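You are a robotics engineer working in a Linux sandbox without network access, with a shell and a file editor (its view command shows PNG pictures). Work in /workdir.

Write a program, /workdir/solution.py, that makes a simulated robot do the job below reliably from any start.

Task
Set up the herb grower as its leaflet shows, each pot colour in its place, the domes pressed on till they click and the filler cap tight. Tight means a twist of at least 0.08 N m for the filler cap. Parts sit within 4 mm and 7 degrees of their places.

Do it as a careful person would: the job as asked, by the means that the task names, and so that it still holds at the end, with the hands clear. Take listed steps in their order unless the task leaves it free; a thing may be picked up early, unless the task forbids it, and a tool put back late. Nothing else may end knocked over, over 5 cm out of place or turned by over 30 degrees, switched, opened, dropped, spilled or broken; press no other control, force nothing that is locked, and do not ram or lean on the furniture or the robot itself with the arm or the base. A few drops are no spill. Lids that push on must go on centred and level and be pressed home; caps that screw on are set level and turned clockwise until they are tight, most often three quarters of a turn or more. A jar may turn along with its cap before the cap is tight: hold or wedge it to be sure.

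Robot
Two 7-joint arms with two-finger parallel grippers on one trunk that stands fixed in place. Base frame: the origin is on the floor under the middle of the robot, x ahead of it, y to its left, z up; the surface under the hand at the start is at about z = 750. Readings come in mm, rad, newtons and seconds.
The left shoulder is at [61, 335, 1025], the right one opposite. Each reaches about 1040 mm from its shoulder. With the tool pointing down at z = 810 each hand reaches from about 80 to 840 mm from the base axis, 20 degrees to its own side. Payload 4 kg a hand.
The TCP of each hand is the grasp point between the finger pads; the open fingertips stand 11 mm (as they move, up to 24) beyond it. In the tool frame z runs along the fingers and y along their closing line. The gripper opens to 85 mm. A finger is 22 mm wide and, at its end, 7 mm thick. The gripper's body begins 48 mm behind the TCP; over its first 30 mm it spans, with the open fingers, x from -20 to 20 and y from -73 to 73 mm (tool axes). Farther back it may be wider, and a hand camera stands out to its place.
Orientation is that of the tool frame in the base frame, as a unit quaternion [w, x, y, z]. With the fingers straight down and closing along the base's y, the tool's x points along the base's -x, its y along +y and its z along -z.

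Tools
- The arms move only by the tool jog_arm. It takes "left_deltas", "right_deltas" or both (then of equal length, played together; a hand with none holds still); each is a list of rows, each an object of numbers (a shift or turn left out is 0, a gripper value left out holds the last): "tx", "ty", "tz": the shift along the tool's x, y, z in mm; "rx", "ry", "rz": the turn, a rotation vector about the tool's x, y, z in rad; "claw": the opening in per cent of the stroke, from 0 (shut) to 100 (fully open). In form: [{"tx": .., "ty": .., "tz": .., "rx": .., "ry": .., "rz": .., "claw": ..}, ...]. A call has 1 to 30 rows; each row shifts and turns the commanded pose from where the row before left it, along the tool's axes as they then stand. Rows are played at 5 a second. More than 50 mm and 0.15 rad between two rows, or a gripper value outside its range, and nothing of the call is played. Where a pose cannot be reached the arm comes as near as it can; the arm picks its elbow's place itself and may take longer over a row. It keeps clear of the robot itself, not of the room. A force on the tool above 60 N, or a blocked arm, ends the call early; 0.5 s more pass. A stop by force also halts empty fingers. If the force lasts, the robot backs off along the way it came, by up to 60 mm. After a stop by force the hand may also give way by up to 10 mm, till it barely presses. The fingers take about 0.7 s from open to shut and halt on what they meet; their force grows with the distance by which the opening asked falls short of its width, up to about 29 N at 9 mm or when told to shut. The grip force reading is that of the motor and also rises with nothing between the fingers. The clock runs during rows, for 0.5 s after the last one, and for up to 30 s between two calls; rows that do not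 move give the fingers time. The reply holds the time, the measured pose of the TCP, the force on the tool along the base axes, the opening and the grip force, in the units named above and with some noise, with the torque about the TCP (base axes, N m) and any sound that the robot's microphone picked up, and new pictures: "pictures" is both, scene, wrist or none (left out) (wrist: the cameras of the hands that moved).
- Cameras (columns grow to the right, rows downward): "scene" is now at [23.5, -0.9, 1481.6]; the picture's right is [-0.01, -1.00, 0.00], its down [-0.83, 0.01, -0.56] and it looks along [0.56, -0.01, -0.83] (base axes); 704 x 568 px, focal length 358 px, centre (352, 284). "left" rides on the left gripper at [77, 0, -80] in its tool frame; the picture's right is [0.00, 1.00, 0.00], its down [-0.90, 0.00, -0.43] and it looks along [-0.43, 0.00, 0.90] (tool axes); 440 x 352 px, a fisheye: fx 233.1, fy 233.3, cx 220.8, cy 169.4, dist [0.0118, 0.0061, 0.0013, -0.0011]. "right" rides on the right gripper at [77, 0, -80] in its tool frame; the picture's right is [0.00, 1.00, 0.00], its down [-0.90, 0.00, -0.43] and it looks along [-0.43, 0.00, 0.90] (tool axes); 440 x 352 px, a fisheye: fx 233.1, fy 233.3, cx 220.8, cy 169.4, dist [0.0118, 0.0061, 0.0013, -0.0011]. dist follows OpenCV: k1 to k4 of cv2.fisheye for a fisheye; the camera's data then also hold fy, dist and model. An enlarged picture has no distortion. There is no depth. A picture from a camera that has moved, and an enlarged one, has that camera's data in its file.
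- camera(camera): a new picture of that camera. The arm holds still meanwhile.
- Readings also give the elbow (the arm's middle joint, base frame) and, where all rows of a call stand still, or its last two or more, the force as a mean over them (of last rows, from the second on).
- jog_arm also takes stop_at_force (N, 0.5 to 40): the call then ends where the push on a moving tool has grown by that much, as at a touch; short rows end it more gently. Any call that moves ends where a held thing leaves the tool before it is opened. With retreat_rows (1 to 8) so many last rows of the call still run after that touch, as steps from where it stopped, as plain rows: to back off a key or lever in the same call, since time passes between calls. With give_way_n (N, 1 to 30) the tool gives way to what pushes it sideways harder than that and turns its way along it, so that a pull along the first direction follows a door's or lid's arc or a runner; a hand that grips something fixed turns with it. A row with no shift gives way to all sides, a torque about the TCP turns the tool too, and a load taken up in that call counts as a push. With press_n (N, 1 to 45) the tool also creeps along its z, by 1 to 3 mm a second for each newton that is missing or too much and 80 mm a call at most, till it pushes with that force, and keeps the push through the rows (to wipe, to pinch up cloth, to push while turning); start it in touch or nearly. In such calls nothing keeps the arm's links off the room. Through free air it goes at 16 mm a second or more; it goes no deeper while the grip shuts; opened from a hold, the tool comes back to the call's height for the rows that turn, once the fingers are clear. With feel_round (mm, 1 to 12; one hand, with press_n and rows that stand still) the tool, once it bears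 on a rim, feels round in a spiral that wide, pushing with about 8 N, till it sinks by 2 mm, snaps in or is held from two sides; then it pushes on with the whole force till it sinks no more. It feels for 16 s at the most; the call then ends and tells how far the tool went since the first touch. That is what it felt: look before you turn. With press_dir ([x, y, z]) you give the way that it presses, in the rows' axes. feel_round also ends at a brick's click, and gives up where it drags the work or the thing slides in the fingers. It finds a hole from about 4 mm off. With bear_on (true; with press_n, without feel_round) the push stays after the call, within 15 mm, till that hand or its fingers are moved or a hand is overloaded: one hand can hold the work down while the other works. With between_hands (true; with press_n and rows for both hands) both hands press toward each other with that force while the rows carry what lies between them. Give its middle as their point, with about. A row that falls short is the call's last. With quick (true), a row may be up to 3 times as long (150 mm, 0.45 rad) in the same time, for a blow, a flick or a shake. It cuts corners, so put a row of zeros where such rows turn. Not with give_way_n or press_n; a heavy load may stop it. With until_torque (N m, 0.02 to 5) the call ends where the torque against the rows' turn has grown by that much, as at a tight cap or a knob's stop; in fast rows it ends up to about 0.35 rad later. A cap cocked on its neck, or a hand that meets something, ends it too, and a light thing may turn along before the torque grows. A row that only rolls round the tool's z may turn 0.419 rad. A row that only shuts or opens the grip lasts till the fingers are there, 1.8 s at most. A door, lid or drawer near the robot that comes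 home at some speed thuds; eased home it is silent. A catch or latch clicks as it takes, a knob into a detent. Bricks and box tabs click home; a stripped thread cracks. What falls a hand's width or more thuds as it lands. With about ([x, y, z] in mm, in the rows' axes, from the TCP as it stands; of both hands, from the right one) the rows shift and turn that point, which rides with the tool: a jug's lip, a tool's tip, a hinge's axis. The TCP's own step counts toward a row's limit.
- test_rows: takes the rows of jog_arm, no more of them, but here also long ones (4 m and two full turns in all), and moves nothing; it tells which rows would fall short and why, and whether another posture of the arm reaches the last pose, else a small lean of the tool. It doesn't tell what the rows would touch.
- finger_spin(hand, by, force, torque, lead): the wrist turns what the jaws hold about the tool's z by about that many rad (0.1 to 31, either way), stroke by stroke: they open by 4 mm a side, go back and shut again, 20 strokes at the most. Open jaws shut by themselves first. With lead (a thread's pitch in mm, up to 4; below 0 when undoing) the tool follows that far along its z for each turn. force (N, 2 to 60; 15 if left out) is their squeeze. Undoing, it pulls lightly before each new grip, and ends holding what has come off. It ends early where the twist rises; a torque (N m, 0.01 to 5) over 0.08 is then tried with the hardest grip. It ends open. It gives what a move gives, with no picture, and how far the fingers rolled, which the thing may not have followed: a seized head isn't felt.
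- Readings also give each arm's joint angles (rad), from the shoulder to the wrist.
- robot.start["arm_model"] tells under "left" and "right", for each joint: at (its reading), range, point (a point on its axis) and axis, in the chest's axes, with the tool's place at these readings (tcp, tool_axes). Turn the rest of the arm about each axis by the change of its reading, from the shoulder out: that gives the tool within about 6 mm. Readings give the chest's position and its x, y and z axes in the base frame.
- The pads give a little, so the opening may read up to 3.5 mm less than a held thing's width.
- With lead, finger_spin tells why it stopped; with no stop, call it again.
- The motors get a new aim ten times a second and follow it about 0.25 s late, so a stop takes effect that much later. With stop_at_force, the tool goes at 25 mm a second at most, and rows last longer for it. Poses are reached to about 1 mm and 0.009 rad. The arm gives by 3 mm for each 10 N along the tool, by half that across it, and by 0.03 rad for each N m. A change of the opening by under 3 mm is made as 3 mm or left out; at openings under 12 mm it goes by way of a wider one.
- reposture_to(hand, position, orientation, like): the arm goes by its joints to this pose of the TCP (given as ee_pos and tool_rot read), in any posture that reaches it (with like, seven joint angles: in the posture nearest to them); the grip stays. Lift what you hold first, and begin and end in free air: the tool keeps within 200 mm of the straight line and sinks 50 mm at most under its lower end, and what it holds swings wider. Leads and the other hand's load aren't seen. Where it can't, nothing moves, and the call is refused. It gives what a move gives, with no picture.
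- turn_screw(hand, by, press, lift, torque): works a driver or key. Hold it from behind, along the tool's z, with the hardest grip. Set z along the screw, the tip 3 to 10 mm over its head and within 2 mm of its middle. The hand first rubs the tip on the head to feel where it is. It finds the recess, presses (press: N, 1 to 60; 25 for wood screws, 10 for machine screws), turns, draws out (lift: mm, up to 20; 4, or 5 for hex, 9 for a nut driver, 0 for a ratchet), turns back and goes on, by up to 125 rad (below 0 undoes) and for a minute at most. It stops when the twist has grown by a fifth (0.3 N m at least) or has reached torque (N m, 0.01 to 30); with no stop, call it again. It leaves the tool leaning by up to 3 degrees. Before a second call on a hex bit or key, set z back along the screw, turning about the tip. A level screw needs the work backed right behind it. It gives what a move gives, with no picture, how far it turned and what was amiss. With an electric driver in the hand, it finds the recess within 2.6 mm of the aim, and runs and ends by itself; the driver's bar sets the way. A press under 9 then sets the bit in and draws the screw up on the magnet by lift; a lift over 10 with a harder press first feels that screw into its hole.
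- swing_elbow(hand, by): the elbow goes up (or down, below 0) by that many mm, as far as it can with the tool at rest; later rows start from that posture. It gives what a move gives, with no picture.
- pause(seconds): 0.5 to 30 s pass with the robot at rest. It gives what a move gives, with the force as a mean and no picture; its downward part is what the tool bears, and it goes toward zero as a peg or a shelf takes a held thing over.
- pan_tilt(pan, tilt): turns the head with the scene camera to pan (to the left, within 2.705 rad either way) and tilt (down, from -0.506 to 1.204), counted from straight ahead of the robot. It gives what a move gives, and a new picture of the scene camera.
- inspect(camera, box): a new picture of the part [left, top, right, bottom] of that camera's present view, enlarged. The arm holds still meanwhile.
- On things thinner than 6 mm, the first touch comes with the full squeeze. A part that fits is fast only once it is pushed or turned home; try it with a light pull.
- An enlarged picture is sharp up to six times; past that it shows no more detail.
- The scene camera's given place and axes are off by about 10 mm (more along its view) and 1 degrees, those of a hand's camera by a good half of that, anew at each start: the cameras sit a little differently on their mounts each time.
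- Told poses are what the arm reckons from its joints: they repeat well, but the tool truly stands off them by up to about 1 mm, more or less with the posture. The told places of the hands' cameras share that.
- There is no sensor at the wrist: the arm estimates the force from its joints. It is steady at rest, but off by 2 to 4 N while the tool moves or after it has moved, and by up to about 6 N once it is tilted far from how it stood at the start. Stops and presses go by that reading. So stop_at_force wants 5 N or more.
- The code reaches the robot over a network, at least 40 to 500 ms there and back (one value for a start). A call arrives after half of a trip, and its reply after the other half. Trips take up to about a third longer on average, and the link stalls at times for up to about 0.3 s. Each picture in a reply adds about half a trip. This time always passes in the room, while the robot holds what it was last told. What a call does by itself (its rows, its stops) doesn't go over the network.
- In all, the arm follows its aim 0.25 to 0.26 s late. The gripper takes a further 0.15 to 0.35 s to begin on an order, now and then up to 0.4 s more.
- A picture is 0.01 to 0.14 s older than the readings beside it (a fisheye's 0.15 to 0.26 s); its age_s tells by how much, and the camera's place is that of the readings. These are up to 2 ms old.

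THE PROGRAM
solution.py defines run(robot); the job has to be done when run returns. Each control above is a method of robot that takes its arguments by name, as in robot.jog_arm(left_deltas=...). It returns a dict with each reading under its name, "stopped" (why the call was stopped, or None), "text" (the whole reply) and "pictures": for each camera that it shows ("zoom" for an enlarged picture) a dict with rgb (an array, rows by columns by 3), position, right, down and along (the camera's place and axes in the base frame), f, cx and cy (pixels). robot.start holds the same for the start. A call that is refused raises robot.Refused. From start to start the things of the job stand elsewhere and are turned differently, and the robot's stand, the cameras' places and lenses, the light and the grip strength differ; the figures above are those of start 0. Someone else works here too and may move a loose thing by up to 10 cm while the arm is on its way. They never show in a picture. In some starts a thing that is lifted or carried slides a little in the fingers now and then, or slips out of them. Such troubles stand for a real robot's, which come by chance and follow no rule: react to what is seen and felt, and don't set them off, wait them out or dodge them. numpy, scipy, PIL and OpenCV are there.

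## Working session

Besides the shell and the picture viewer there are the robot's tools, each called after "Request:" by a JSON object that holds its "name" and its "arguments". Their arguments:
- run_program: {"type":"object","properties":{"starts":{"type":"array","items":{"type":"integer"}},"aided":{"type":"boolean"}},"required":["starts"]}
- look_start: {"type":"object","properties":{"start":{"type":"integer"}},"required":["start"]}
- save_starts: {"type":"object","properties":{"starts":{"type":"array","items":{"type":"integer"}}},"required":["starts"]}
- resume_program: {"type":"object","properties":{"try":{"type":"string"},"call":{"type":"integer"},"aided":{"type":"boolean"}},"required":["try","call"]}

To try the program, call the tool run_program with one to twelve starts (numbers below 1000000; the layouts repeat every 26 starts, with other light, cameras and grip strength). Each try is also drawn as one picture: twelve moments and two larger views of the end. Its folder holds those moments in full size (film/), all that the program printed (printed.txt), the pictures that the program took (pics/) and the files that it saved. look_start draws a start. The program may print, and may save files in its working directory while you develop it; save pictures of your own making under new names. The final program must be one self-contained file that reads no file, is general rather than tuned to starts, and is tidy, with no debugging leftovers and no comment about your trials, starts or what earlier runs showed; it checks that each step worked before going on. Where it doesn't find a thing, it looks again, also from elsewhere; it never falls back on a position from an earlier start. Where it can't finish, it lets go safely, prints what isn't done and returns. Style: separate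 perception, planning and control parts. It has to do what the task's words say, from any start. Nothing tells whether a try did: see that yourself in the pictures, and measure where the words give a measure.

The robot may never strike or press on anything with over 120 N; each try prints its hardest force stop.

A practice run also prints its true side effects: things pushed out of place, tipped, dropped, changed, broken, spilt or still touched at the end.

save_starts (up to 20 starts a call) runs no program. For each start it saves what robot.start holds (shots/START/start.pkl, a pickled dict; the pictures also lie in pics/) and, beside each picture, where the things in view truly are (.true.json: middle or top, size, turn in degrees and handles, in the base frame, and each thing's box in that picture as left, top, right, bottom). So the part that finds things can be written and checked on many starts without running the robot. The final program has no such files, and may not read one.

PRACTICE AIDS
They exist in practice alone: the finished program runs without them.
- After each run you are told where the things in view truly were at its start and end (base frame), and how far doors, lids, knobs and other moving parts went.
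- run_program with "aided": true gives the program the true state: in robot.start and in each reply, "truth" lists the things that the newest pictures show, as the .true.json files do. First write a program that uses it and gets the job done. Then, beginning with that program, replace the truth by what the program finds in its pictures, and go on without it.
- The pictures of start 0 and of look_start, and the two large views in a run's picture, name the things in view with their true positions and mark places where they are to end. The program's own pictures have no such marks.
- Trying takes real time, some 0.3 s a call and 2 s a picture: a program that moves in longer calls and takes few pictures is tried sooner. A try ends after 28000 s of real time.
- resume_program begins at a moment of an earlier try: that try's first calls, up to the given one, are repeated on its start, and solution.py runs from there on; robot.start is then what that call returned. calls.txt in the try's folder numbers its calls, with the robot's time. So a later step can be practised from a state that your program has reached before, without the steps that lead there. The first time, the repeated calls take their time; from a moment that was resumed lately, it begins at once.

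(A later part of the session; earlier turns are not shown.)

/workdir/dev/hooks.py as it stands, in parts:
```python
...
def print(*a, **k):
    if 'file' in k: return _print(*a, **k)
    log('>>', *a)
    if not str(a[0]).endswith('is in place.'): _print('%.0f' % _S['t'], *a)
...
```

```bash
cd /workdir && cat dev/p4*.py; cat dev/hooks.py; cat res.sh lg.sh; cat dev/sub.py dev/load.py
```

```text
# ======================================================================================
# Control
# ======================================================================================

class Trouble(Exception):
    """Something did not go as planned."""


class Slipped(Trouble):
    """A part has left the fingers."""


class Hand:
    """One arm with its gripper and camera. Each move starts from the pose that was last read."""

    def __init__(self, robot, name):
        self.robot, self.name = robot, name
        self.side = 1 if name == 'left' else -1
        self.lens = robot.start['pictures'][name]
        self.camera = Camera(name, self.lens['rgb'])
        self.kind = None                        # the kind of the part that it holds,
        self.hold = Pose()                      # that part's pose in the tool frame,
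        self.grip = None                        # where it has hold of it,
        self.axes = np.eye(3)                   # and which ways were level and up as it took it
        self.sounds = ''                        # what has been heard since this was last emptied
        self.parked = False
        self._read(robot.start)

    def _read(self, reply):
        w, x, y, z = reply[self.name + '_tool_rot']
        self.pose = Pose(reply[self.name + '_ee_pos'], Rotation.from_quat([x, y, z, w]).as_matrix())
        self.gap = reply[self.name + '_finger_gap']
        self.force = np.array(reply[self.name + '_ft_force'])
        self.joints = np.array(reply[self.name + '_joint angles'])
        self.sounds += str(reply.get('heard', ''))
        self.reply = reply
        return reply

    def _call(self, control, **arguments):
        try:
            return getattr(self.robot, control)(**arguments)
        except self.robot.Refused as refusal:
            raise Trouble(f'{control} was refused: {refusal}') from refusal

    @property
    def load(self):
        return Thing(self.kind, self.pose @ self.hold)

    def points(self, gap):
        """Points on the hand, opened this far, and on what it holds, in the tool frame."""
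        if self.kind:
            return np.vstack([hand_skin(self.grip.width, self.grip.width), self.hold(self.kind.skin)])
        gap = min(STROKE, 10 * np.ceil(gap / 10))
        return hand_skin(gap, gap)

    def _rows(self, poses, stride=None, swing=0.13):
        """The rows that lead through some poses, in steps of at most `stride` mm and `swing` rad if so asked."""
        if stride:
            poses = self._paced(poses, stride, swing)
        steps = [a.inverse() @ b for a, b in zip([self.pose] + poses, poses)]
        return [dict(zip(('tx', 'ty', 'tz', 'rx', 'ry', 'rz'), map(float, np.r_[step.p, turn_vector(step.R)])))
                for step in steps]

    def _paced(self, poses, stride, swing):
        poses = [self.pose] + poses
        twists = [np.r_[b.p - a.p, turn_vector(b.R @ a.R.T)] for a, b in zip(poses, poses[1:])]
        times = np.cumsum([0] + [max(length(t[:3]) / stride, length(t[3:]) / swing, 1e-6) for t in twists])
        paced = []
        for time in np.linspace(0, times[-1], int(np.ceil(times[-1])) + 1)[1:]:
            leg = min(np.searchsorted(times, time), len(twists)) - 1
            share = (time - times[leg]) / (times[leg + 1] - times[leg])
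            paced.append(poses[leg].moved(twists[leg] * share, poses[leg].p))
        return paced

    def _jog(self, rows, **options):
        """Plays rows; tells whether they were stopped early, and raises Slipped if the load is lost."""
        self.parked = False
        for first in range(0, len(rows), 30):
            reply = self._read(self._call('jog_arm', **{self.name + '_deltas': rows[first:first + 30]}, **options))
            if self.kind and (self.gap < 0.65 * self.grip.width or 'left the tool' in (reply['stopped'] or '')):
                name, self.kind = self.kind.name, None
                raise Slipped(f'the {name} left the fingers')
            if reply['stopped']:
                return True
        return False

    def reaches(self, poses):
        picked = [poses[i] for i in np.unique(np.linspace(0, len(poses) - 1, 30).round().astype(int))]
        return 'fall short' not in self._call('test_rows', **{self.name + '_deltas': self._rows(picked)})['text']

    def follow(self, poses, gap=None):
        """Goes through some poses in free air and comes to rest, with the fingers at `gap` if it is given."""
        rows = self._rows(poses, 30 if self.kind else 45) + [{'tz': 0.0}] * 2
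        if gap is not None:
            rows[0]['claw'] = 100 * gap / STROKE
        if self._jog(rows):
            raise Trouble(f'the {self.name} arm was stopped: {self.reply["stopped"]}')

    def rise(self, by):
        self.follow([self.pose.shifted(Z * by)])

    def feel_to(self, target, stride=4.0, expected=-np.inf):
        """Goes down to a pose unless it meets something on the way; tells whether it did.

        The force reading drifts, so a touch above the height at which one is expected has to be felt twice.
        """
        touch = np.inf
        for _ in range(5):
            over = Pose((*target.p[:2], max(target.p[2], self.pose.p[2] - 1)), target.R)
            if not self._jog(self._rows([over, target], stride), stop_at_force=7):
                return False
            if self.pose.p[2] < expected or self.pose.p[2] > touch - 1.5:
                break
            touch, stride = self.pose.p[2], min(stride, 2.5)
        return True

    def press(self, force, **options):
        """Presses straight down with a force."""
        self._jog([{'tz': 0.0}] * 5, press_n=force, press_dir=list(self.pose.R.T @ -Z), **options)

    def relax(self):
        """Takes the push off what the hand bears on."""
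        if self.force[2] > 8:
            self._jog(self._rows([self.pose.shifted(Z * (self.force[2] - 4) / 3.3)]) + [{'tz': 0.0}] * 2)

    def set_gap(self, gap):
        self._jog([{'claw': 100 * min(gap, STROKE) / STROKE}])

    def grasp(self, thing, grip):
        """Shuts the fingers on a part; tells whether they have got something as wide as it."""
        self.set_gap(0)
        if not 0.82 * grip.width < self.gap < grip.width + 3:
            return False
        self.kind, self.grip, self.hold = thing.kind, grip, self.pose.inverse() @ thing.pose
        self.hold.p[1] -= self.hold(grip.point)[1]
        up = unit(self.pose.R[2] * (1, 0, 1))
        self.axes = np.c_[np.cross(Y, up), Y, up]
        return True

    def release(self):
        self.kind = None
        self.set_gap(self.grip.width + RELEASE)

    def screw(self, by, torque):
        """Turns what it holds clockwise; gives how far it went, and whether the twist rose to this torque."""
        self.kind = None
        reply = self._read(self._call('finger_spin', hand=self.name, by=by, force=25, torque=torque, lead=CAP_PITCH))
        return reply['fingers rolled'], 'twist' in (reply['stopped'] or '')

    def unscrew(self):
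        """Turns what it holds anticlockwise until that has come off, and has hold of it again."""
        kind, self.kind = self.kind, None
        self._read(self._call('finger_spin', hand=self.name, by=-18, force=25, lead=-CAP_PITCH))
        self.set_gap(0)
        self.kind = kind

    def reposture(self, pose):
        """Goes to a pose high in free air by the joints, ending with the elbow up and the wrist unwound."""
        x, y, z, w = Rotation.from_matrix(pose.R).as_quat()
        self._read(self._call('reposture_to', hand=self.name, position=pose.p.tolist(), orientation=[w, x, y, z],
                              like=posture(self.side, pose)[0].tolist()))

    def _pixel(self, points):
        """Where some points are in the fisheye picture."""
        local = (self.pose @ CAMERA).inverse()(points)
        angle = np.arctan2(np.linalg.norm(local[:, :2], axis=1), local[:, 2])
        return unit(local[:, :2]) * angle[:, None] * self.lens['f'] + (self.lens['cx'], self.lens['cy'])

    def look(self, points=None, half=120):
        """A view of some points, or else of the middle of the fisheye picture, `half` pixels to each side."""
        middle = np.array([self.lens['cx'], self.lens['cy']])
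        if points is not None:
            pixels = np.clip(self._pixel(points), middle - (185, 168), middle + (185, 168))
            middle, half = (pixels.min(0) + pixels.max(0)) / 2, np.ptp(pixels, axis=0) / 2
        corners = np.r_[np.maximum(middle - half, 0), np.minimum(middle + half, self.lens['rgb'].shape[1::-1])]
        picture = self._call('inspect', camera=self.name, box=corners.tolist())['pictures']['zoom']
        return View(picture, self.camera, [self.pose(solid) for solid in finger_solids(self.gap)])


# ---------------- development hooks ----------------
import time as _time, os as _os, pickle as _pickle, traceback as _tb
np.set_printoptions(suppress=True, precision=2, linewidth=220)
_S = dict(t=0.0, n=0, truth=None, job=None)
def log(*a):
    with open('log.txt', 'a') as f: print('%6.1f' % _S['t'], *a, file=f)
_print = print
def print(*a, **k):
    if 'file' in k: return _print(*a, **k)
    log('>>', *a)
    if not str(a[0]).endswith('is in place.'): _print('%.0f' % _S['t'], *a)
def _ps(p): return '%s r%s' % (p.p.round(1), np.degrees(turn_vector(p.R)).round(1))
def _tool(p):
    c = turn_onto(p.R[:, 2], -Z) @ p.R[:, 0]
    return '%s yaw %.0f tilt %.0f' % (p.p.round(1), np.degrees(bearing(c)), np.degrees(np.arcsin(p.R[2, 0])))
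class _Robot:
    def __init__(s, r):
        s._r = r; s.start = r.start; s.Refused = r.Refused
        if globals().get('_STATE'):
            s.start = dict(r.pause(seconds=0.5)); s.start['pictures'] = {n: r.camera(camera=n)['pictures'][n] for n in ('left', 'right')}
    def __getattr__(s, name):
        f = getattr(s._r, name)
        def call(**kw):
            r = f(**kw); _S['n'] += 1
            _S['t'] = r.get('time_s', _S['t'])
            if r.get('truth'): _S['truth'] = r['truth']
            h = kw.get('hand') or ('left' if 'left_deltas' in kw else 'right')
            if name == 'test_rows':
                if 'fall short' in r['text']: log('  #%d test_rows' % _S['n'], r['text'][:300])
            elif name != 'inspect':
                opt = {k: (np.round(v, 2).tolist() if not isinstance(v, str) else v) for k, v in kw.items() if 'deltas' not in k and k not in ('hand', 'press_dir', 'like', 'orientation')}
                rows = kw.get(h + '_deltas', [])
                w, x, y, z = r[h + '_tool_rot']; P = Pose(r[h + '_ee_pos'], Rotation.from_quat([x, y, z, w]).as_matrix())
                known = ('stopped', 'text', 'pictures', 'time_s', 'truth', 'chest position', 'chest axes', 'head pan, tilt')
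                extra = {k: v for k, v in r.items() if k not in known and not k.startswith(('left_', 'right_', 'left joints', 'right joints', 'stopped'))}
                log('  #%d' % _S['n'], name[:4], h[0], len(rows), opt or '', _tool(P), 'F', r[h + '_ft_force'], 'g', r[h + '_finger_gap'], 'q', np.round(r[h + '_joint angles'], 1), extra or '', r['stopped'] or '')
                if 'feel_round' in kw or name == 'finger_spin':
                    with open('texts.txt', 'a') as g: _print('#%d' % _S['n'], r['text'], file=g)
            return r
        return call
def draw(view, things, covers=(), k=1):
    im = cv2.resize(np.clip(view.rgb[..., ::-1], 0, 255).astype(np.uint8), None, fx=k, fy=k)
    for t, col in things:
        if share_shown(view, t) == 0: continue
        P, N = outline(view, t.kind, t.pose); P = t.pose(P); P = P[view.shows(P, [c for c in covers if c is not t])]
        for u, v in (view.project(P) + .5) * k - .5: cv2.circle(im, (int(round(u)), int(round(v))), 0, col, -1)
        u, v = view.project(t.middle) * k
        if abs(u) < 5000 and abs(v) < 5000 and t.score != 1: cv2.putText(im, '%s%.2f' % (t.kind.name[:3], t.score), (int(u) + 10, int(v)), 0, .4, (255, 0, 0), 1)
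    return im
_look = Hand.look
def _hlook(s, *a, **k):
    v = _look(s, *a, **k); v.n = _S['n']; v.truth = _S['truth']; v.drawn = []
    _os.makedirs('views', exist_ok=True)
    with open('views/%04d.pkl' % v.n, 'wb') as f:
        J = _S['job']; B = J.bench
        ser = lambda T: [(t.kind.name, t.pose.p, t.pose.R, t.score) for t in T]
        _pickle.dump(dict(jpg=cv2.imencode('.png', v.raw)[1], told=(v.told.p, v.told.R), f=v.f, centre=v.centre, name=s.name, wood=s.camera.wood, mount=s.camera.mount, fingers=v.fingers,
                          tool=(s.pose.p, s.pose.R), truth=v.truth, built=ser(B.built) if B else [], loose=ser(B.loose) if B else [], load=ser([s.load]) if s.kind else []), f)
    return v
Hand.look = _hlook
_vinit = View.__init__
def _vi(s, picture, *a): _vinit(s, picture, *a); s.raw = picture['rgb']
View.__init__ = _vi
def _true(view, thing, pose):
    T = [t for t in (getattr(view, 'truth', None) or []) if thing.kind.name.split()[-1] in t['name'] and 'centre' in t]
    if not T: return ''
    m = pose(thing.kind.middle); t = min(T, key=lambda t: length(m - t['centre']))
    return 'true-err %s tilt %s yaw %s' % ((m - t['centre']).round(1), t['tilt'], t['yaw']) if length(m - t['centre']) < 30 else ''
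_fit = fit; _quiet = [0]
def fit(views, thing, *a, **k):
    pose, q = _fit(views, thing, *a, **k)
    if not _quiet[0]:
        v = views[-1]
        log('    fit', v.n, thing.kind.name, 'q %.2f' % q, 'moved', (pose(thing.kind.middle) - thing.middle).round(1), np.degrees(turn_vector(pose.R @ thing.pose.R.T)).round(1), _true(v, thing, pose))
        v.drawn += [(Thing(thing.kind, pose), (255, 0, 255) if not v.drawn else (0, 255, 255))]
        _os.makedirs('ov', exist_ok=True); cv2.imwrite('ov/%04d.jpg' % v.n, draw(v, v.drawn, [c for c in k.get('covers', ()) if c.kind is not v.drawn[0][0].kind or len(v.drawn) == 1]))
    return pose, q
def _hush(f):
    def g(*a, **k):
        _quiet[0] += 1
        try: return f(*a, **k)
        finally: _quiet[0] -= 1
    return g
_cal = _hush(calibrate)
def calibrate(views, tank):
    r = _cal(views, tank); log('calibrated on', len(r), 'tank', _ps(tank.pose), {v.camera.name: (v.camera.mount * [1, 1, 1, 1e3, 1e3, 1e3]).round(1) for v in r}); return r
_notice = _hush(Bench.notice)
def _n(s, views, *a, **k):
    t0 = _time.process_time(); r = _notice(s, views, *a, **k)
    _os.makedirs('ov', exist_ok=True)
    for v in views: cv2.imwrite('ov/%04d.jpg' % v.n, draw(v, [(t, (255, 0, 255)) for t in s.loose], s.built))
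    T = [t for t in s.loose if len(views) > 1 or share_shown(views[0], t, s.built) > .7]
    log('    notice', [v.n for v in views], '%.1fs' % (_time.process_time() - t0), ('\n       ' if len(views) > 1 else '; ').join('%s %s %s%.2f' % (t.kind.name, t.middle.round(1), '' if t.upright else 'tilt %.0f ' % np.degrees(angle_between(t.pose.R[:, 2], Z)), t.score) for t in T))
    return r
Bench.notice = _n
_carve = Bench.carve
def _c(s, views):
    _carve(s, views); a = np.clip((s.clutter - TABLE) * .77, 0, 255).astype(np.uint8); b = np.clip((paint(s.things()) - TABLE > 0) * 80 + (paint(s.things()) - TABLE) * 2, 0, 255).astype(np.uint8)
    cv2.imwrite('map.png', np.dstack([np.where(a > 0, 120, 0).astype(np.uint8), b, a])[::-1, ::-1])
Bench.carve = _c
_plan = plan_part
def plan_part(thing, seat, *a, **k):
    t0 = _time.process_time(); p = _plan(thing, seat, *a, **k)
    log('  plan', thing.kind.name, thing.middle.round(1), '%.1fs' % (_time.process_time() - t0), 'NONE' if p is None else 'cost %.1f side %d pick %s gap %.0f drop %.1f -> %s %s' % (p.cost, p.side, _tool(p.pick), p.gap, p.drop, 'seat' if p.seat is seat else 'STOP', _tool(p.seat.pose @ p.symmetry @ thing.pose.inverse() @ p.pick)))
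    return p
_jinit = Job.__init__
_KN = {k.name: k for k in KINDS + [TANK]}
def _ji(s, robot):
    _S['job'] = s; _jinit(s, robot)
    if globals().get('_STATE'):
        import base64, zlib
        d = _pickle.loads(zlib.decompress(base64.b64decode(_STATE)))
        T = lambda L: [Thing(_KN[n], Pose(p, R), q) for n, p, R, q in L]
        built = T(d['built']); s.bench = Bench(built[0]); s.bench.built = built; s.bench.loose = T(d['loose']); s.bench.clutter = d['clutter']
        for seat, t in zip(s.seats, built): seat.part = t
        for h in s.hands.values(): h.camera.mount, h.camera.wood, h.parked = d['cams'][h.name]
        _S['n'] = d['n'] + 3
_mount = Job.mount
def _m(s, seat):
    ser = lambda T: [(t.kind.name, t.pose.p, t.pose.R, t.score) for t in T]
    _os.makedirs('states', exist_ok=True); import zlib
    with open('states/%04d.z' % _S['n'], 'wb') as f:
        f.write(zlib.compress(_pickle.dumps(dict(n=_S['n'], built=ser(s.bench.built), loose=ser(s.bench.loose), clutter=s.bench.clutter, cams={h.name: (h.camera.mount, h.camera.wood, h.parked) for h in s.hands.values()}))))
    log('== state', _S['n'], 'before', seat.kind.name, s.seats.index(seat))
    return _mount(s, seat)
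Job.mount = _m
Job.__init__ = _ji
_run = run
def run(robot):
    try: (globals().get('experiment') or _run)(_Robot(robot))
    except Exception:
        log(_tb.format_exc()); _print(_tb.format_exc()[-90:])
#!/bin/sh
# res.sh run n [extra.py]: build solution.py that resumes from the saved state n of that run
cd /workdir; ./mk.sh $3; python3 -c "
import base64,glob
print('_STATE=%r'%base64.b64encode(open(glob.glob('runs/$1*/states/%04d.z'%$2)[0],'rb').read()))" >> solution.py
#!/bin/sh
# lg.sh run from_time to_time
awk -v a=$2 -v b=$3 '{t=$1+0; if ($1 ~ /^[0-9.]+$/) on=(t>=a && t<=b); if (on) print}' /workdir/runs/$1*/log.txt | sed -e 's/ q \[[^]]*\]//' -e "s/{'stop_at_force': 7.0}/saf/" -e 's/stopped in row \([0-9]*\) ([a-z]* hand): the force on the tool changed by as much as was asked/TOUCH\1/' -e 's/  */ /g' -e 's/jog_ //' | sed -e "s/; the commanded pose[^{]*/ /" -e "s/stopped in row /S/g" -e "s/the [a-z]* tool went since the first touch/went/" | cut -c1-${4:-200}
def sub(f,*pairs):
    f='/workdir/dev/'+f
    s=open(f).read()
    for a,b in zip(pairs[::2],pairs[1::2]):
        assert s.count(a)==1,(f,a,s.count(a))
        s=s.replace(a,b)
    open(f,'w').write(s)
def between(f,a,b,new):
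    f='/workdir/dev/'+f
    s=open(f).read()
    assert s.count(a)==1,(f,a,s.count(a))
    i=s.index(a); j=s.index(b,i+1) if b else len(s)
    open(f,'w').write(s[:i]+new+s[j:])
import glob,json,cv2,numpy as np,time,pickle,sys
sys.path.insert(0,'/workdir')
from mont import mont
for f in sorted(glob.glob('/workdir/dev/p[0-9]_*.py')): exec(compile(open(f).read(),f,'exec'))
np.set_printoptions(suppress=True,precision=2,linewidth=220)
_h=open('/workdir/dev/hooks.py').read(); exec(_h[_h.index('def draw('):_h.index('_look = Hand')])
KN={k.name:k for k in KINDS+[TANK]}
class Cam: pass
_cams={}
def lv(run,n,mount=None):
    run=glob.glob(f'/workdir/runs/{run}*')[0] if '/' not in run else run
    d=pickle.load(open(f'{run}/views/{n:04d}.pkl','rb'))
    if (run,d['name']) not in _cams:
        c=Cam(); c.name=d['name']; c.wood=d['wood']; c.mount=np.zeros(6)
        for f in sorted(glob.glob(f'{run}/views/*.pkl'))[::-1]:
            e=pickle.load(open(f,'rb'))
            if e['name']==c.name: c.mount=e['mount']; c.wood=e['wood']; break
        _cams[run,d['name']]=c
    p,R=d['told']; raw=cv2.imdecode(d['jpg'],1)
    v=View(dict(rgb=raw,position=p,right=R[:,0],down=R[:,1],along=R[:,2],f=d['f'],cx=d['centre'][0]+.5,cy=d['centre'][1]+.5),_cams[run,d['name']],d['fingers'])
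    T=lambda L:[Thing(KN[n],Pose(p,R),s) for n,p,R,s in L]
    v.n=n; v.raw=raw; v.tool=Pose(*d['tool']); v.truth=d['truth']; v.built=T(d['built']); v.loose=T(d['loose']); v.load=(T(d['load']) or [None])[0]
    return v
def nums(run):
    run=glob.glob(f'/workdir/runs/{run}*')[0] if '/' not in run else run
    return [int(f[-8:-4]) for f in sorted(glob.glob(f'{run}/views/*.pkl'))]
def survey(run):
    N=nums(run); V=[lv(run,n) for n in N[:15]]
    return [v for v in V if v.eye().p[2]>1200][:8],V[14].built[0]
def mapim(b):
    a=np.clip((b.clutter-TABLE)*.77,0,255).astype(np.uint8); g=paint(b.things())-TABLE; g=np.clip((g>0)*80+g*2,0,255).astype(np.uint8)
    return np.dstack([np.where(a>0,120,0).astype(np.uint8),g,a])[::-1,::-1]
M=(255,0,255)
```

```bash
cd /workdir && cat dev/p5*.py
```

```text
# ======================================================================================
# The job
# ======================================================================================

def around(point, radius):
    return point + radius * np.vstack([np.eye(3), -np.eye(3)])


class Job:
    def __init__(self, robot):
        self.hands = {hand.side: hand for hand in (Hand(robot, 'left'), Hand(robot, 'right'))}
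        self.bench = None
        self.seats = leaflet()
        self.failed = []                        # the plans for the present step that came to nothing
        self.grower_found = False               # whether the grower has been looked for anew in this step

    # ---- Getting about ---------------------------------------------------------------------

    @staticmethod
    def home(hand):
        return Pose((420, 520 * hand.side, 1080), pointing(0, 10 * DEG))

    def route(self, hand, goal, gap):
        points = hand.points(max(hand.gap, gap or 0))
        if self.bench is None:
            return [goal]
        return plan_route(hand.side, hand.pose, goal, points, Relief(self.bench))

    def go(self, hand, goal, gap=None):
        """Takes a hand to a pose over whatever is in the way, with the other hand parked."""
        other = self.hands[-hand.side]
        if not other.parked:
            self.park(other)
        self._travel(hand, goal, gap)

    def _travel(self, hand, goal, gap):
        route = self.route(hand, goal, gap)
        if not hand.reaches(route):
            self.unwind(hand, goal)
            route = self.route(hand, goal, gap)
            if not hand.reaches(route):
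                raise Trouble(f'the {hand.name} arm does not reach {goal.p.round()}')
        hand.follow(route, gap)

    def unwind(self, hand, toward):
        """Gives an arm a fresh posture, high over the near part of the table, for going on toward a pose."""
        route = self.route(hand, Pose((min(hand.pose.p[0], 540), hand.pose.p[1], 1060), hand.pose.R), None)
        while len(route) > 1 and not hand.reaches(route):
            route = route[:len(route) // 2]
        hand.follow(route)
        goal = Pose((480, np.clip(toward.p[1], *sorted((50 * hand.side, 520 * hand.side))), 1080), toward.R)
        hand.reposture(goal if strain(hand.side, goal) < 2 else self.home(hand))

    def park(self, hand):
        self._travel(hand, self.home(hand), None)
        if abs(hand.joints - posture(hand.side, hand.pose)[0]).max() > 1.2:
            hand.reposture(self.home(hand))
        hand.parked = True

    # ---- Looking ---------------------------------------------------------------------------

    def sweep(self, hand, shift=0):
        """Views from above of one hand's half of the table."""
        views = []
        for x, y in ((430, 440), (720, 440), (720, 150), (430, 150)):
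            self.go(hand, Pose((x, (y + shift) * hand.side, 1150), pointing(0, 25 * DEG)), STROKE)
            views.append(hand.look(half=125))
        return views

    def circle(self, hand, tank, turned=0):
        """Views of the tank from three sides."""
        views = []
        for yaw, tilt, distance in ((-75, 5, 230), (-10, 40, 210), (60, 10, 230)):
            R = pointing((yaw + turned) * hand.side * DEG, tilt * DEG)
            self.go(hand, viewpoint(R, tank.pose((0, 0, TANK_RIM)), distance))
            views.append(hand.look(half=150))
        return views

    def survey(self):
        """Finds the tank, learns on it how the hand cameras sit, and maps the table."""
        for hand in self.hands.values():
            hand.reposture(self.home(hand))
            hand.parked = True
        for shift, turned in ((0, 0), (-70, 25), (50, -20)):
            overhead = [view for hand in self.hands.values() for view in self.sweep(hand, shift)]
            tank = find_tank(overhead)
            if tank:
                self.bench = Bench(tank)
                close = [view for side in (-1, 1) for view in self.circle(self.hands[side], tank, turned)]
                cameras = [view.camera for view in calibrate(overhead + close, tank)]
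                if all(cameras.count(hand.camera) >= 3 for hand in self.hands.values()):
                    self.bench.notice(overhead)
                    self.bench.carve(overhead)
                    self.seats[0].part = tank
                    return
        raise Trouble('the tank cannot be made out')

    def look_at(self, hand, point, R, distance, half=120):
        """A view of a point from about this far, with the hand in about this orientation."""
        pose = plan_view(hand.side, point, R, distance, self.bench)
        if pose is None:
            raise Trouble(f'the {hand.name} hand cannot get to see {point.round()}')
        self.go(hand, pose, STROKE)
        return hand.look(half=half)

    def search(self, kind):
        """Looks over the whole table again, from new places, until a part of this kind shows."""
        for shift in (60, -70):
            for hand in self.hands.values():
                self.bench.notice(self.sweep(hand, shift))
            if self.bench.parts(kind):
                return
        raise Trouble(f'no {kind.name} is in sight')

    def find_grower(self, hand):
        """Looks for the grower from high above where it was."""
        for yaw, tilt in ((0, 15), (-60, 5), (60, 5)):
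            view = self.look_at(hand, self.bench.tank.pose((0, 0, TANK_RIM)), pointing(yaw * DEG, tilt * DEG), 350, 135)
            if self.bench.track_grower(view, far=True):
                self.grower_found = True
                return
        raise Trouble('the grower cannot be made out')

    # ---- Taking a part ---------------------------------------------------------------------

    def choose(self, seat, put_down_before):
        """A loose part for a seat, and a plan for it."""
        if not self.bench.parts(seat.kind):
            self.search(seat.kind)
        for thing in sorted(self.bench.parts(seat.kind),
                            key=lambda part: (self.bench.credit(part) < SURE, length(part.middle - seat.pose.p))):
            plan = plan_part(thing, seat, self.bench, put_down_before, self.failed)
            if plan:
                return thing, plan
        raise Trouble(f'no grasp on a {seat.kind.name} is free')

    def confirm(self, hand, thing, R):
        """A part as it shows from close by; if it is gone, None, and a wider look is taken."""
        view = self.look_at(hand, thing.middle, R, 150 + thing.kind.size * 0.8)
        self.bench.notice([view])
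        for part in self.bench.loose:
            if (part.kind is thing.kind and length(part.middle - thing.middle) < 20
                    and share_shown(view, part, self.bench.built) > 0.7 and part.score > SURE):
                return part
        self.bench.doubts.append(thing)
        self.bench.notice([self.look_at(hand, thing.middle, R, 330)])
        return None

    def take(self, seat, put_down_before):
        """Picks up a part for a seat; gives the hand and its plan."""
        for _ in range(8):
            thing, plan = self.choose(seat, put_down_before)
            hand = self.hands[plan.side]
            thing = self.confirm(hand, thing, plan.pick.R)
            closer = thing and plan_part(thing, seat, self.bench, put_down_before, self.failed, (hand.side,))
            if closer and self.grasp(hand, thing, closer):
                return hand, closer
            self.failed.append(closer or plan)
        raise Trouble(f'no {seat.kind.name} could be picked up')

    def is_still_there(self, hand, thing):
        """Whether a part is where it is taken to be, as seen from just above it."""
        view = hand.look(thing.pose(thing.kind.skin * 1.15))
        pose, quality = fit_resting([view], thing, 3.0, self.bench.things(but=thing))
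        return quality > 0.35 and length(pose(thing.kind.middle) - thing.middle) < 4.5

    def grasp(self, hand, thing, plan):
        """Comes down over a part and grips it; tells whether that worked."""
        tips = plan.pick(hand_skin(plan.gap, plan.grip.width))[:, 2].min()
        self.go(hand, plan.pick.shifted(Z * (thing.top + 14 - tips)), plan.gap)
        if not self.is_still_there(hand, thing):
            print(f'The {thing.kind.name} is not where it was.')
            return False
        low_enough = plan.pick.p[2] + 3
        if not hand.feel_to(plan.pick, expected=low_enough) or hand.pose.p[2] < low_enough:
            if hand.grasp(thing, plan.grip):
                self.bench.loose.remove(thing)
                return True
            hand.set_gap(plan.gap)
        print(f'The fingers missed the {thing.kind.name}.')
        hand.rise(50)
        return False

    def put_down(self, hand, pose, drop=0.0):
        """Sets the held part down to lie in this pose, letting go of it this far above."""
        goal = pose @ hand.hold.inverse()
        self.go(hand, goal.shifted(Z * (drop + 15)))
        hand.feel_to(goal.shifted(Z * (drop or -8)), 2.5, expected=goal.p[2] + 2)
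        self.bench.loose.append(Thing(hand.kind, hand.load.pose.shifted(Z * (goal.p[2] - hand.pose.p[2]))))
        hand.release()
        hand.rise(40)

    # ---- Mounting it -----------------------------------------------------------------------

    @staticmethod
    def check_hold(hand, view):
        """Measures how the part sits between the fingers; tells whether it has slid far."""
        before = hand.load
        known = view, before, hand.grip, hand.pose.R @ hand.axes, hand.gap
        pose, quality = fit_held(*known)
        slid, quality_if_slid = fit_held(*known, slid=True)
        if quality_if_slid > (0.7 if quality < 0.45 else max(0.92, quality + 0.1)):
            pose, quality = slid, quality_if_slid
        if quality > 0.35:
            hand.hold = hand.pose.inverse() @ pose
        return length(hand.load.pose.p - before.pose.p) > 6

    def find_mouth(self, hand, view, seat):
        """Brings a seat's place up to date with a view from above it; tells whether it shows there."""
        if seat.mouth is None:
            return True
        carrier = seat.carrier
        covers = [hand.load] + [thing for thing in self.bench.built[2:] if thing is not carrier and thing.kind is not PLUG]
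        yaws = np.arange(-1, 1.1, 0.5) * DEG if seat.kind is DECK else (0.0,)
        pose, quality = seek(view, Thing(seat.mouth, carrier.pose), 4, 0.5, yaws, covers)
        if quality > 0.6 and carrier.kind.is_round:
            carrier.pose = pose
        elif quality > 0.6:
            self.bench.move_grower(pose @ carrier.pose.inverse())
        return quality > 0.6

    def aim(self, hand, seat, symmetry):
        """From above the seat, measures how the part sits in the hand and where the seat is; gives the tool's goal."""
        for _ in range(3):
            seated = Thing(seat.kind, seat.pose @ symmetry)
            goal = seated.pose @ hand.hold.inverse()
            self.go(hand, hover_pose(goal, seated, seat, hand.points(hand.gap), Relief(self.bench)))
            load = hand.load
            view = hand.look(np.vstack([load.pose(load.kind.skin), around(seat.pose.p + Z * seat.entry, 32)]))
            if not self.check_hold(hand, view):
                break
        if not self.find_mouth(hand, view, seat) and not self.grower_found:
            raise Trouble(f'the place for the {seat.kind.name} is not where it was')
        return seat.pose @ symmetry @ hand.hold.inverse()

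    @staticmethod
    def lower(hand, seat, goal, drop):
        """Lowers the part into its seat and presses it home if it needs that; tells whether it went in."""
        end, mouth = goal.shifted(Z * (drop + seat.thread)), goal.shifted(Z * seat.entry)
        deep_enough = end.p[2] + max(2.5, 0.4 * (seat.entry - drop - 20))
        hand.follow([Pose((*goal.p[:2], hand.pose.p[2]), goal.R), mouth.shifted(Z * 7)])
        if not hand.feel_to(mouth.shifted(-Z * 4), 2.0, expected=np.inf if seat.push else deep_enough):
            hand.feel_to(end.shifted(-Z * (0 if drop else 5)), expected=deep_enough)
        if seat.push or hand.pose.p[2] > deep_enough:
            hand.press(min(seat.push or 6, 12))
        if hand.pose.p[2] > deep_enough and 'snap' not in hand.sounds:
            hand.press(max(seat.push, 8), feel_round=3)
        if seat.kind is DOME and 'snap' not in hand.sounds and hand.pose.p[2] < deep_enough + 1:
            hand.press(seat.push)
        went_in = 'snap' in hand.sounds or hand.pose.p[2] < deep_enough
        hand.relax()
        return went_in

    def insert(self, hand, seat, plan):
        for _ in range(3):
            if self.lower(hand, seat, self.aim(hand, seat, plan.symmetry), plan.drop):
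                return
        raise Trouble(f'the {seat.kind.name} does not go in')

    def press_on(self, hand, seat):
        """Presses on the top of a dome that sits in its pot, with the fingers shut; tells whether it clicks."""
        top = seat.pose.p + Z * (seat.kind.height + tip_reach(0))
        R = min((pointing(yaw * DEG) for yaw in range(0, 360, 30)), key=lambda R: strain(hand.side, Pose(top, R)))
        self.go(hand, Pose(top + Z * 30, R), 0)
        hand.feel_to(Pose(top, R), 2.5, expected=top[2] + 12)
        hand.press(seat.push)
        hand.relax()
        hand.rise(30)
        return 'snap' in hand.sounds

    @staticmethod
    def tighten(hand):
        """Screws the cap down; tells whether the twist rose, and rose again at once on a second try."""
        for _ in range(4):
            rolled, stopped = hand.screw(16, CAP_TORQUE)
            if stopped and rolled < 0.8:
                return True
        return False

    def check_seated(self, hand, seat):
        """Looks at a seat; gives the pose of the part there (None if none shows), and whether it sits as it should."""
        kind, views = seat.kind, []
        covers = self.bench.things()
        top = seat.pose(kind.middle) + Z * (kind.height / 2 - 5)
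        for R in (hand.pose.R, pointing(bearing(hand.pose.R[:, 0]) + np.pi / 2, 50 * DEG)):
            views.append(self.look_at(hand, top, R, 130 + kind.size * 0.6, 110))
            self.bench.track_grower(views[-1], [Thing(kind, seat.pose)] if kind is not DECK else [])
            thing = Thing(kind.seated, seat.pose)
            pose, quality = fit(views, thing, (2.5, 2.5, 3, 0.03, 0.03, 0.02), 5.0, covers=covers)
            off = pose(kind.middle) - thing.middle
            if quality > 0.6 and off[2] < 3 and length(off[:2]) < 5.5 and angle_between(pose.R[:, 2], Z) < 6 * DEG:
                if kind is POLE:
                    return fit(views, thing, (0.2, 0.2, 0, 0.02, 0.02, 0.01), 3.0, pivot=seat.pose.p, covers=covers)[0], True
                return fit_resting(views, thing, 3.0, covers)[0], True
        return pose if quality > 0.6 else None, False

    def finish(self, hand, seat):
        """Makes fast the part that the hand has brought into its seat, and books it as mounted if it is."""
        if seat.kind is CAP:
            fast = self.tighten(hand)
            hand.rise(45)
        else:
            hand.release()
            hand.rise(45)
            fast = seat.kind is not DOME or 'snap' in hand.sounds or self.press_on(hand, seat)
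        pose, sits = self.check_seated(hand, seat)
        self.book(seat, pose or seat.pose, fast and (sits or pose is None))

    def book(self, seat, pose, mounted):
        thing = Thing(seat.kind, pose)
        (self.bench.built if mounted else self.bench.loose).append(thing)
        seat.part = thing if mounted else None

    def find_fallen(self, hand, seat):
        """Looks for a part that has left the fingers: in its seat if that is near, and on the table below."""
        place, R = hand.pose.p * (1, 1, 0) + Z * TABLE, hand.pose.R
        hand.rise(40)
        if length((place - seat.pose.p)[:2]) < 60 + seat.kind.size / 2:
            pose, sits = self.check_seated(hand, seat)
            if pose:
                fast = 'snap' in hand.sounds if seat.kind is DOME else seat.kind is not CAP
                self.book(seat, pose, sits and fast)
                return
        self.bench.notice([self.look_at(hand, place, R, 330)])

    def attempt(self, seat, put_down_before):
        """One go at bringing a part to its seat; tells whether it was only put down on the way."""
        hand, plan = self.take(seat, put_down_before)
        hand.sounds = ''
        try:
            try:
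                if seat.kind is CAP and length(plan.origin.p - seat.pose.p) < 12:
                    hand.unscrew()
                if plan.seat is not seat:
                    self.put_down(hand, plan.seat.pose @ plan.symmetry, plan.drop)
                    return True
                self.insert(hand, seat, plan)
            except Trouble as trouble:
                if not hand.kind:
                    raise
                print(f'Putting the {seat.kind.name} back: {trouble}.')
                self.failed.append(plan)
                self.put_down(hand, plan.origin)
                self.find_grower(hand)
                return False
        except Slipped as trouble:
            print(f'Looking again: {trouble}.')
            self.find_fallen(hand, seat)
            return False
        self.finish(hand, seat)
        return False

    def mount(self, seat):
        """Tries until a part is in this seat."""
        put_down_before, restarts, self.failed, self.grower_found = False, 0, [], False
        for _ in range(8):
            try:
                put_down_before = self.attempt(seat, put_down_before)
            except Trouble as trouble:
                restarts += 1
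                if restarts > 2:
                    raise
                print(f'Starting this step anew: {trouble}.')
                self.clear_hands()
                self.search(seat.kind)
            if seat.part:
                print(f'The {seat.kind.name} is in place.')
                return
        raise Trouble(f'the {seat.kind.name} could not be mounted')

    def clear_hands(self):
        """Sets down whatever a hand holds, and takes both hands out of the way as far as they will go."""
        for hand in self.hands.values():
            try:
                if hand.kind:
                    self.lay_aside(hand)
                if not hand.parked:
                    self.park(hand)
            except Trouble as trouble:
                print(f'The {hand.name} hand could not be cleared: {trouble}.')

    def lay_aside(self, hand):
        """Sets the held part on a free spot of the table as it hangs in the hand."""
        load = hand.load
        for pose in free_spots(load, load.pose.R, Relief(self.bench), self.bench.tank.middle[1]):
            if strain(hand.side, pose @ hand.hold.inverse()) < 2:
                self.put_down(hand, pose)
                return
        raise Trouble(f'there is no room for the {load.kind.name}')

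    def build(self):
        if not self.bench:
            self.survey()
        for seat in self.seats:
            if not seat.part:
                self.mount(seat)


def run(robot):
    job = Job(robot)
    try:
        job.build()
    except Trouble as trouble:
        print(f'Giving up: {trouble}.')
    finally:
        job.clear_hands()
        missing = [seat.kind.name for seat in job.seats[1:] if not seat.part]
        print('Not in place: ' + ', '.join(missing) + '.' if missing else 'The herb grower is set up.')
```

View /workdir/start0/pics/000_scene.png

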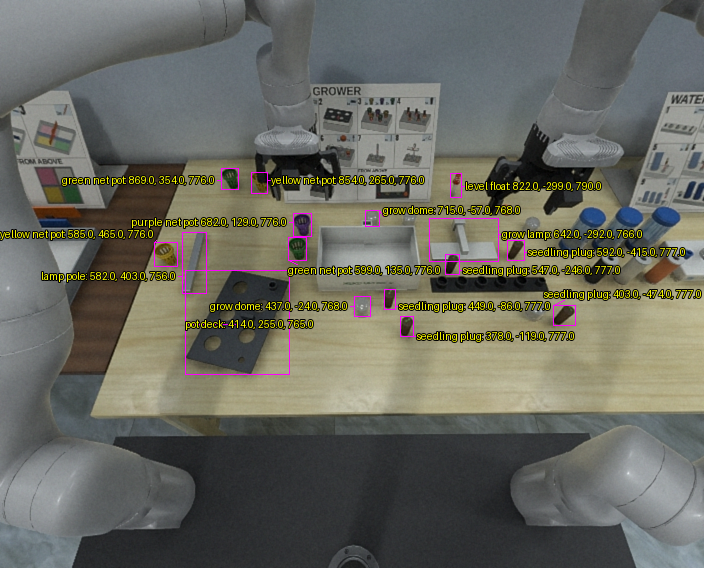

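```bash
cd /workdir && ls runs shots; cat mont.py ovm.py t17.py; python3 - <<'E'
import cv2,glob,numpy as np
from mont import mont
fs=sorted(glob.glob('runs/*/map.png'))[-6:]
print(fs)
ims=[cv2.resize(cv2.imread(f),None,fx=.6,fy=.6) for f in fs]
cv2.imwrite('tmp/a.png',np.vstack([np.hstack(ims[:3]),np.hstack(ims[3:6])]))
E
```

```text
runs:
002_start1
004_start0
005_start0
006_start1
006_start2
006_start3
006_start4
006_start5
006_start9
007_start0
008_start0
009_start0
009_start2
010_start0
010_start2
011_start0
011_start2
011_start3
011_start4
012_start2
013_start2
014_start2
015_start1
015_start21
015_start3
015_start9
016_start46
016_start47

shots:
0
1
10
11
12
13
14
15
16
17
18
19
2
20
21
22
23
24
25
26
27
3
4
5
6
7
8
9
import cv2,numpy as np,sys
def mont(ims,cols,size=None,labels=None):
    if size is None: size=(ims[0].shape[1],ims[0].shape[0])
    out=np.zeros(((len(ims)+cols-1)//cols*size[1],cols*size[0],3),np.uint8)
    for i,im in enumerate(ims):
        if im.ndim==2: im=cv2.cvtColor(im,cv2.COLOR_GRAY2BGR)
        t=cv2.resize(im,size,interpolation=cv2.INTER_AREA)
        if labels: 
            cv2.putText(t,str(labels[i]),(3,16),0,0.5,(0,0,0),3);cv2.putText(t,str(labels[i]),(3,16),0,0.5,(0,255,255),1)
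        out[i//cols*size[1]:(i//cols+1)*size[1],i%cols*size[0]:(i%cols+1)*size[0]]=t
    return out
if __name__=='__main__':
    out,cols,w=sys.argv[1],int(sys.argv[2]),int(sys.argv[3])
    fs=sys.argv[4:]
    ims=[cv2.imread(f) for f in fs]
    cv2.imwrite(out,mont(ims,cols,(w,w*ims[0].shape[0]//ims[0].shape[1]),[f.split('/')[1][-10:]+' '+f.split('/')[-1][:-4] for f in fs]))
import sys,glob,cv2,numpy as np
# ovm.py run n n n ... : montage of overlays
run=glob.glob('/workdir/runs/'+sys.argv[1]+'*')[0]
ims=[]
for n in sys.argv[2:]:
    im=cv2.imread(f'{run}/ov/{int(n):04d}.jpg')
    c=np.zeros((480,480,3),np.uint8); k=480/max(im.shape[:2]); im=cv2.resize(im,None,fx=k,fy=k,interpolation=cv2.INTER_CUBIC)[:480,:480]; c[:im.shape[0],:im.shape[1]]=im
    cv2.putText(c,n,(4,16),0,.6,(0,0,255),2); ims.append(c)
w=3 if len(ims)!=4 else 2
while len(ims)%w: ims.append(np.zeros_like(ims[0]))
cv2.imwrite('/workdir/tmp/a.png',np.vstack([np.hstack(ims[i:i+w]) for i in range(0,len(ims),w)]))
exec(open('/workdir/dev/load.py').read())
import zlib
def state(run,n):
    d=pickle.loads(zlib.decompress(open(glob.glob(f'/workdir/runs/{run}*/states/{n:04d}.z')[0],'rb').read()))
    T=lambda L:[Thing(KN[n],Pose(p,R),q) for n,p,R,q in L]
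    built=T(d['built']); b=Bench(built[0]); b.built=built; b.loose=T(d['loose']); b.clutter=d['clutter']
    S=leaflet()
    for s,t in zip(S,built): s.part=t
    return b,S,S[len(built)]
def tl(p):
    c=turn_onto(p.R[:,2],-Z)@p.R[:,0]
    return '%s yaw %.0f tilt %.0f'%(p.p.round(1),np.degrees(bearing(c)),np.degrees(np.arcsin(p.R[2,0])))
def chain(b,thing,seat):
    put=False
    for i in range(4):
        t0=time.time(); p=plan_part(thing,seat,b,put,[])
        if p is None: print('NONE %.1fs'%(time.time()-t0)); return
        end=p.seat.pose@p.symmetry
        print('  %.1fs cost %.1f side %d grip %s gap %.0f pick %s -> %s %s tilt %.0f'%(time.time()-t0,p.cost,p.side,p.grip.point,p.gap,tl(p.pick),'seat' if p.seat is seat else 'STOP',tl(end@thing.pose.inverse()@p.pick),np.degrees(angle_between(end.R[:,2],Z))))
        if p.seat is seat: return
        thing.pose=end; put=True
if __name__=='__main__':
    b,S,seat=state('015_start21',253)
    chain(b,b.parts(PLUG)[0],seat)
    for n,rest in ((89,1),(89,2)):
        b,S,seat=state('015_start21',n); t=b.parts(seat.kind)[0]; t.pose=resting(t.kind,t.kind.rests[rest],1.0,(430,250),TABLE); print(t.kind.name,rest); chain(b,t,seat)
    for R in (lying(0),turn(Y*np.pi)):
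        b,S,seat=state('015_start1',sorted(int(f[-6:-2]) for f in glob.glob('runs/015_start1/states/*'))[11]); t=b.parts(seat.kind)[0]; t.pose=resting(t.kind,R,1.0,(430,250),TABLE); print(t.kind.name); chain(b,t,seat)
['runs/015_start1/map.png', 'runs/015_start21/map.png', 'runs/015_start3/map.png', 'runs/015_start9/map.png', 'runs/016_start46/map.png', 'runs/016_start47/map.png']
```

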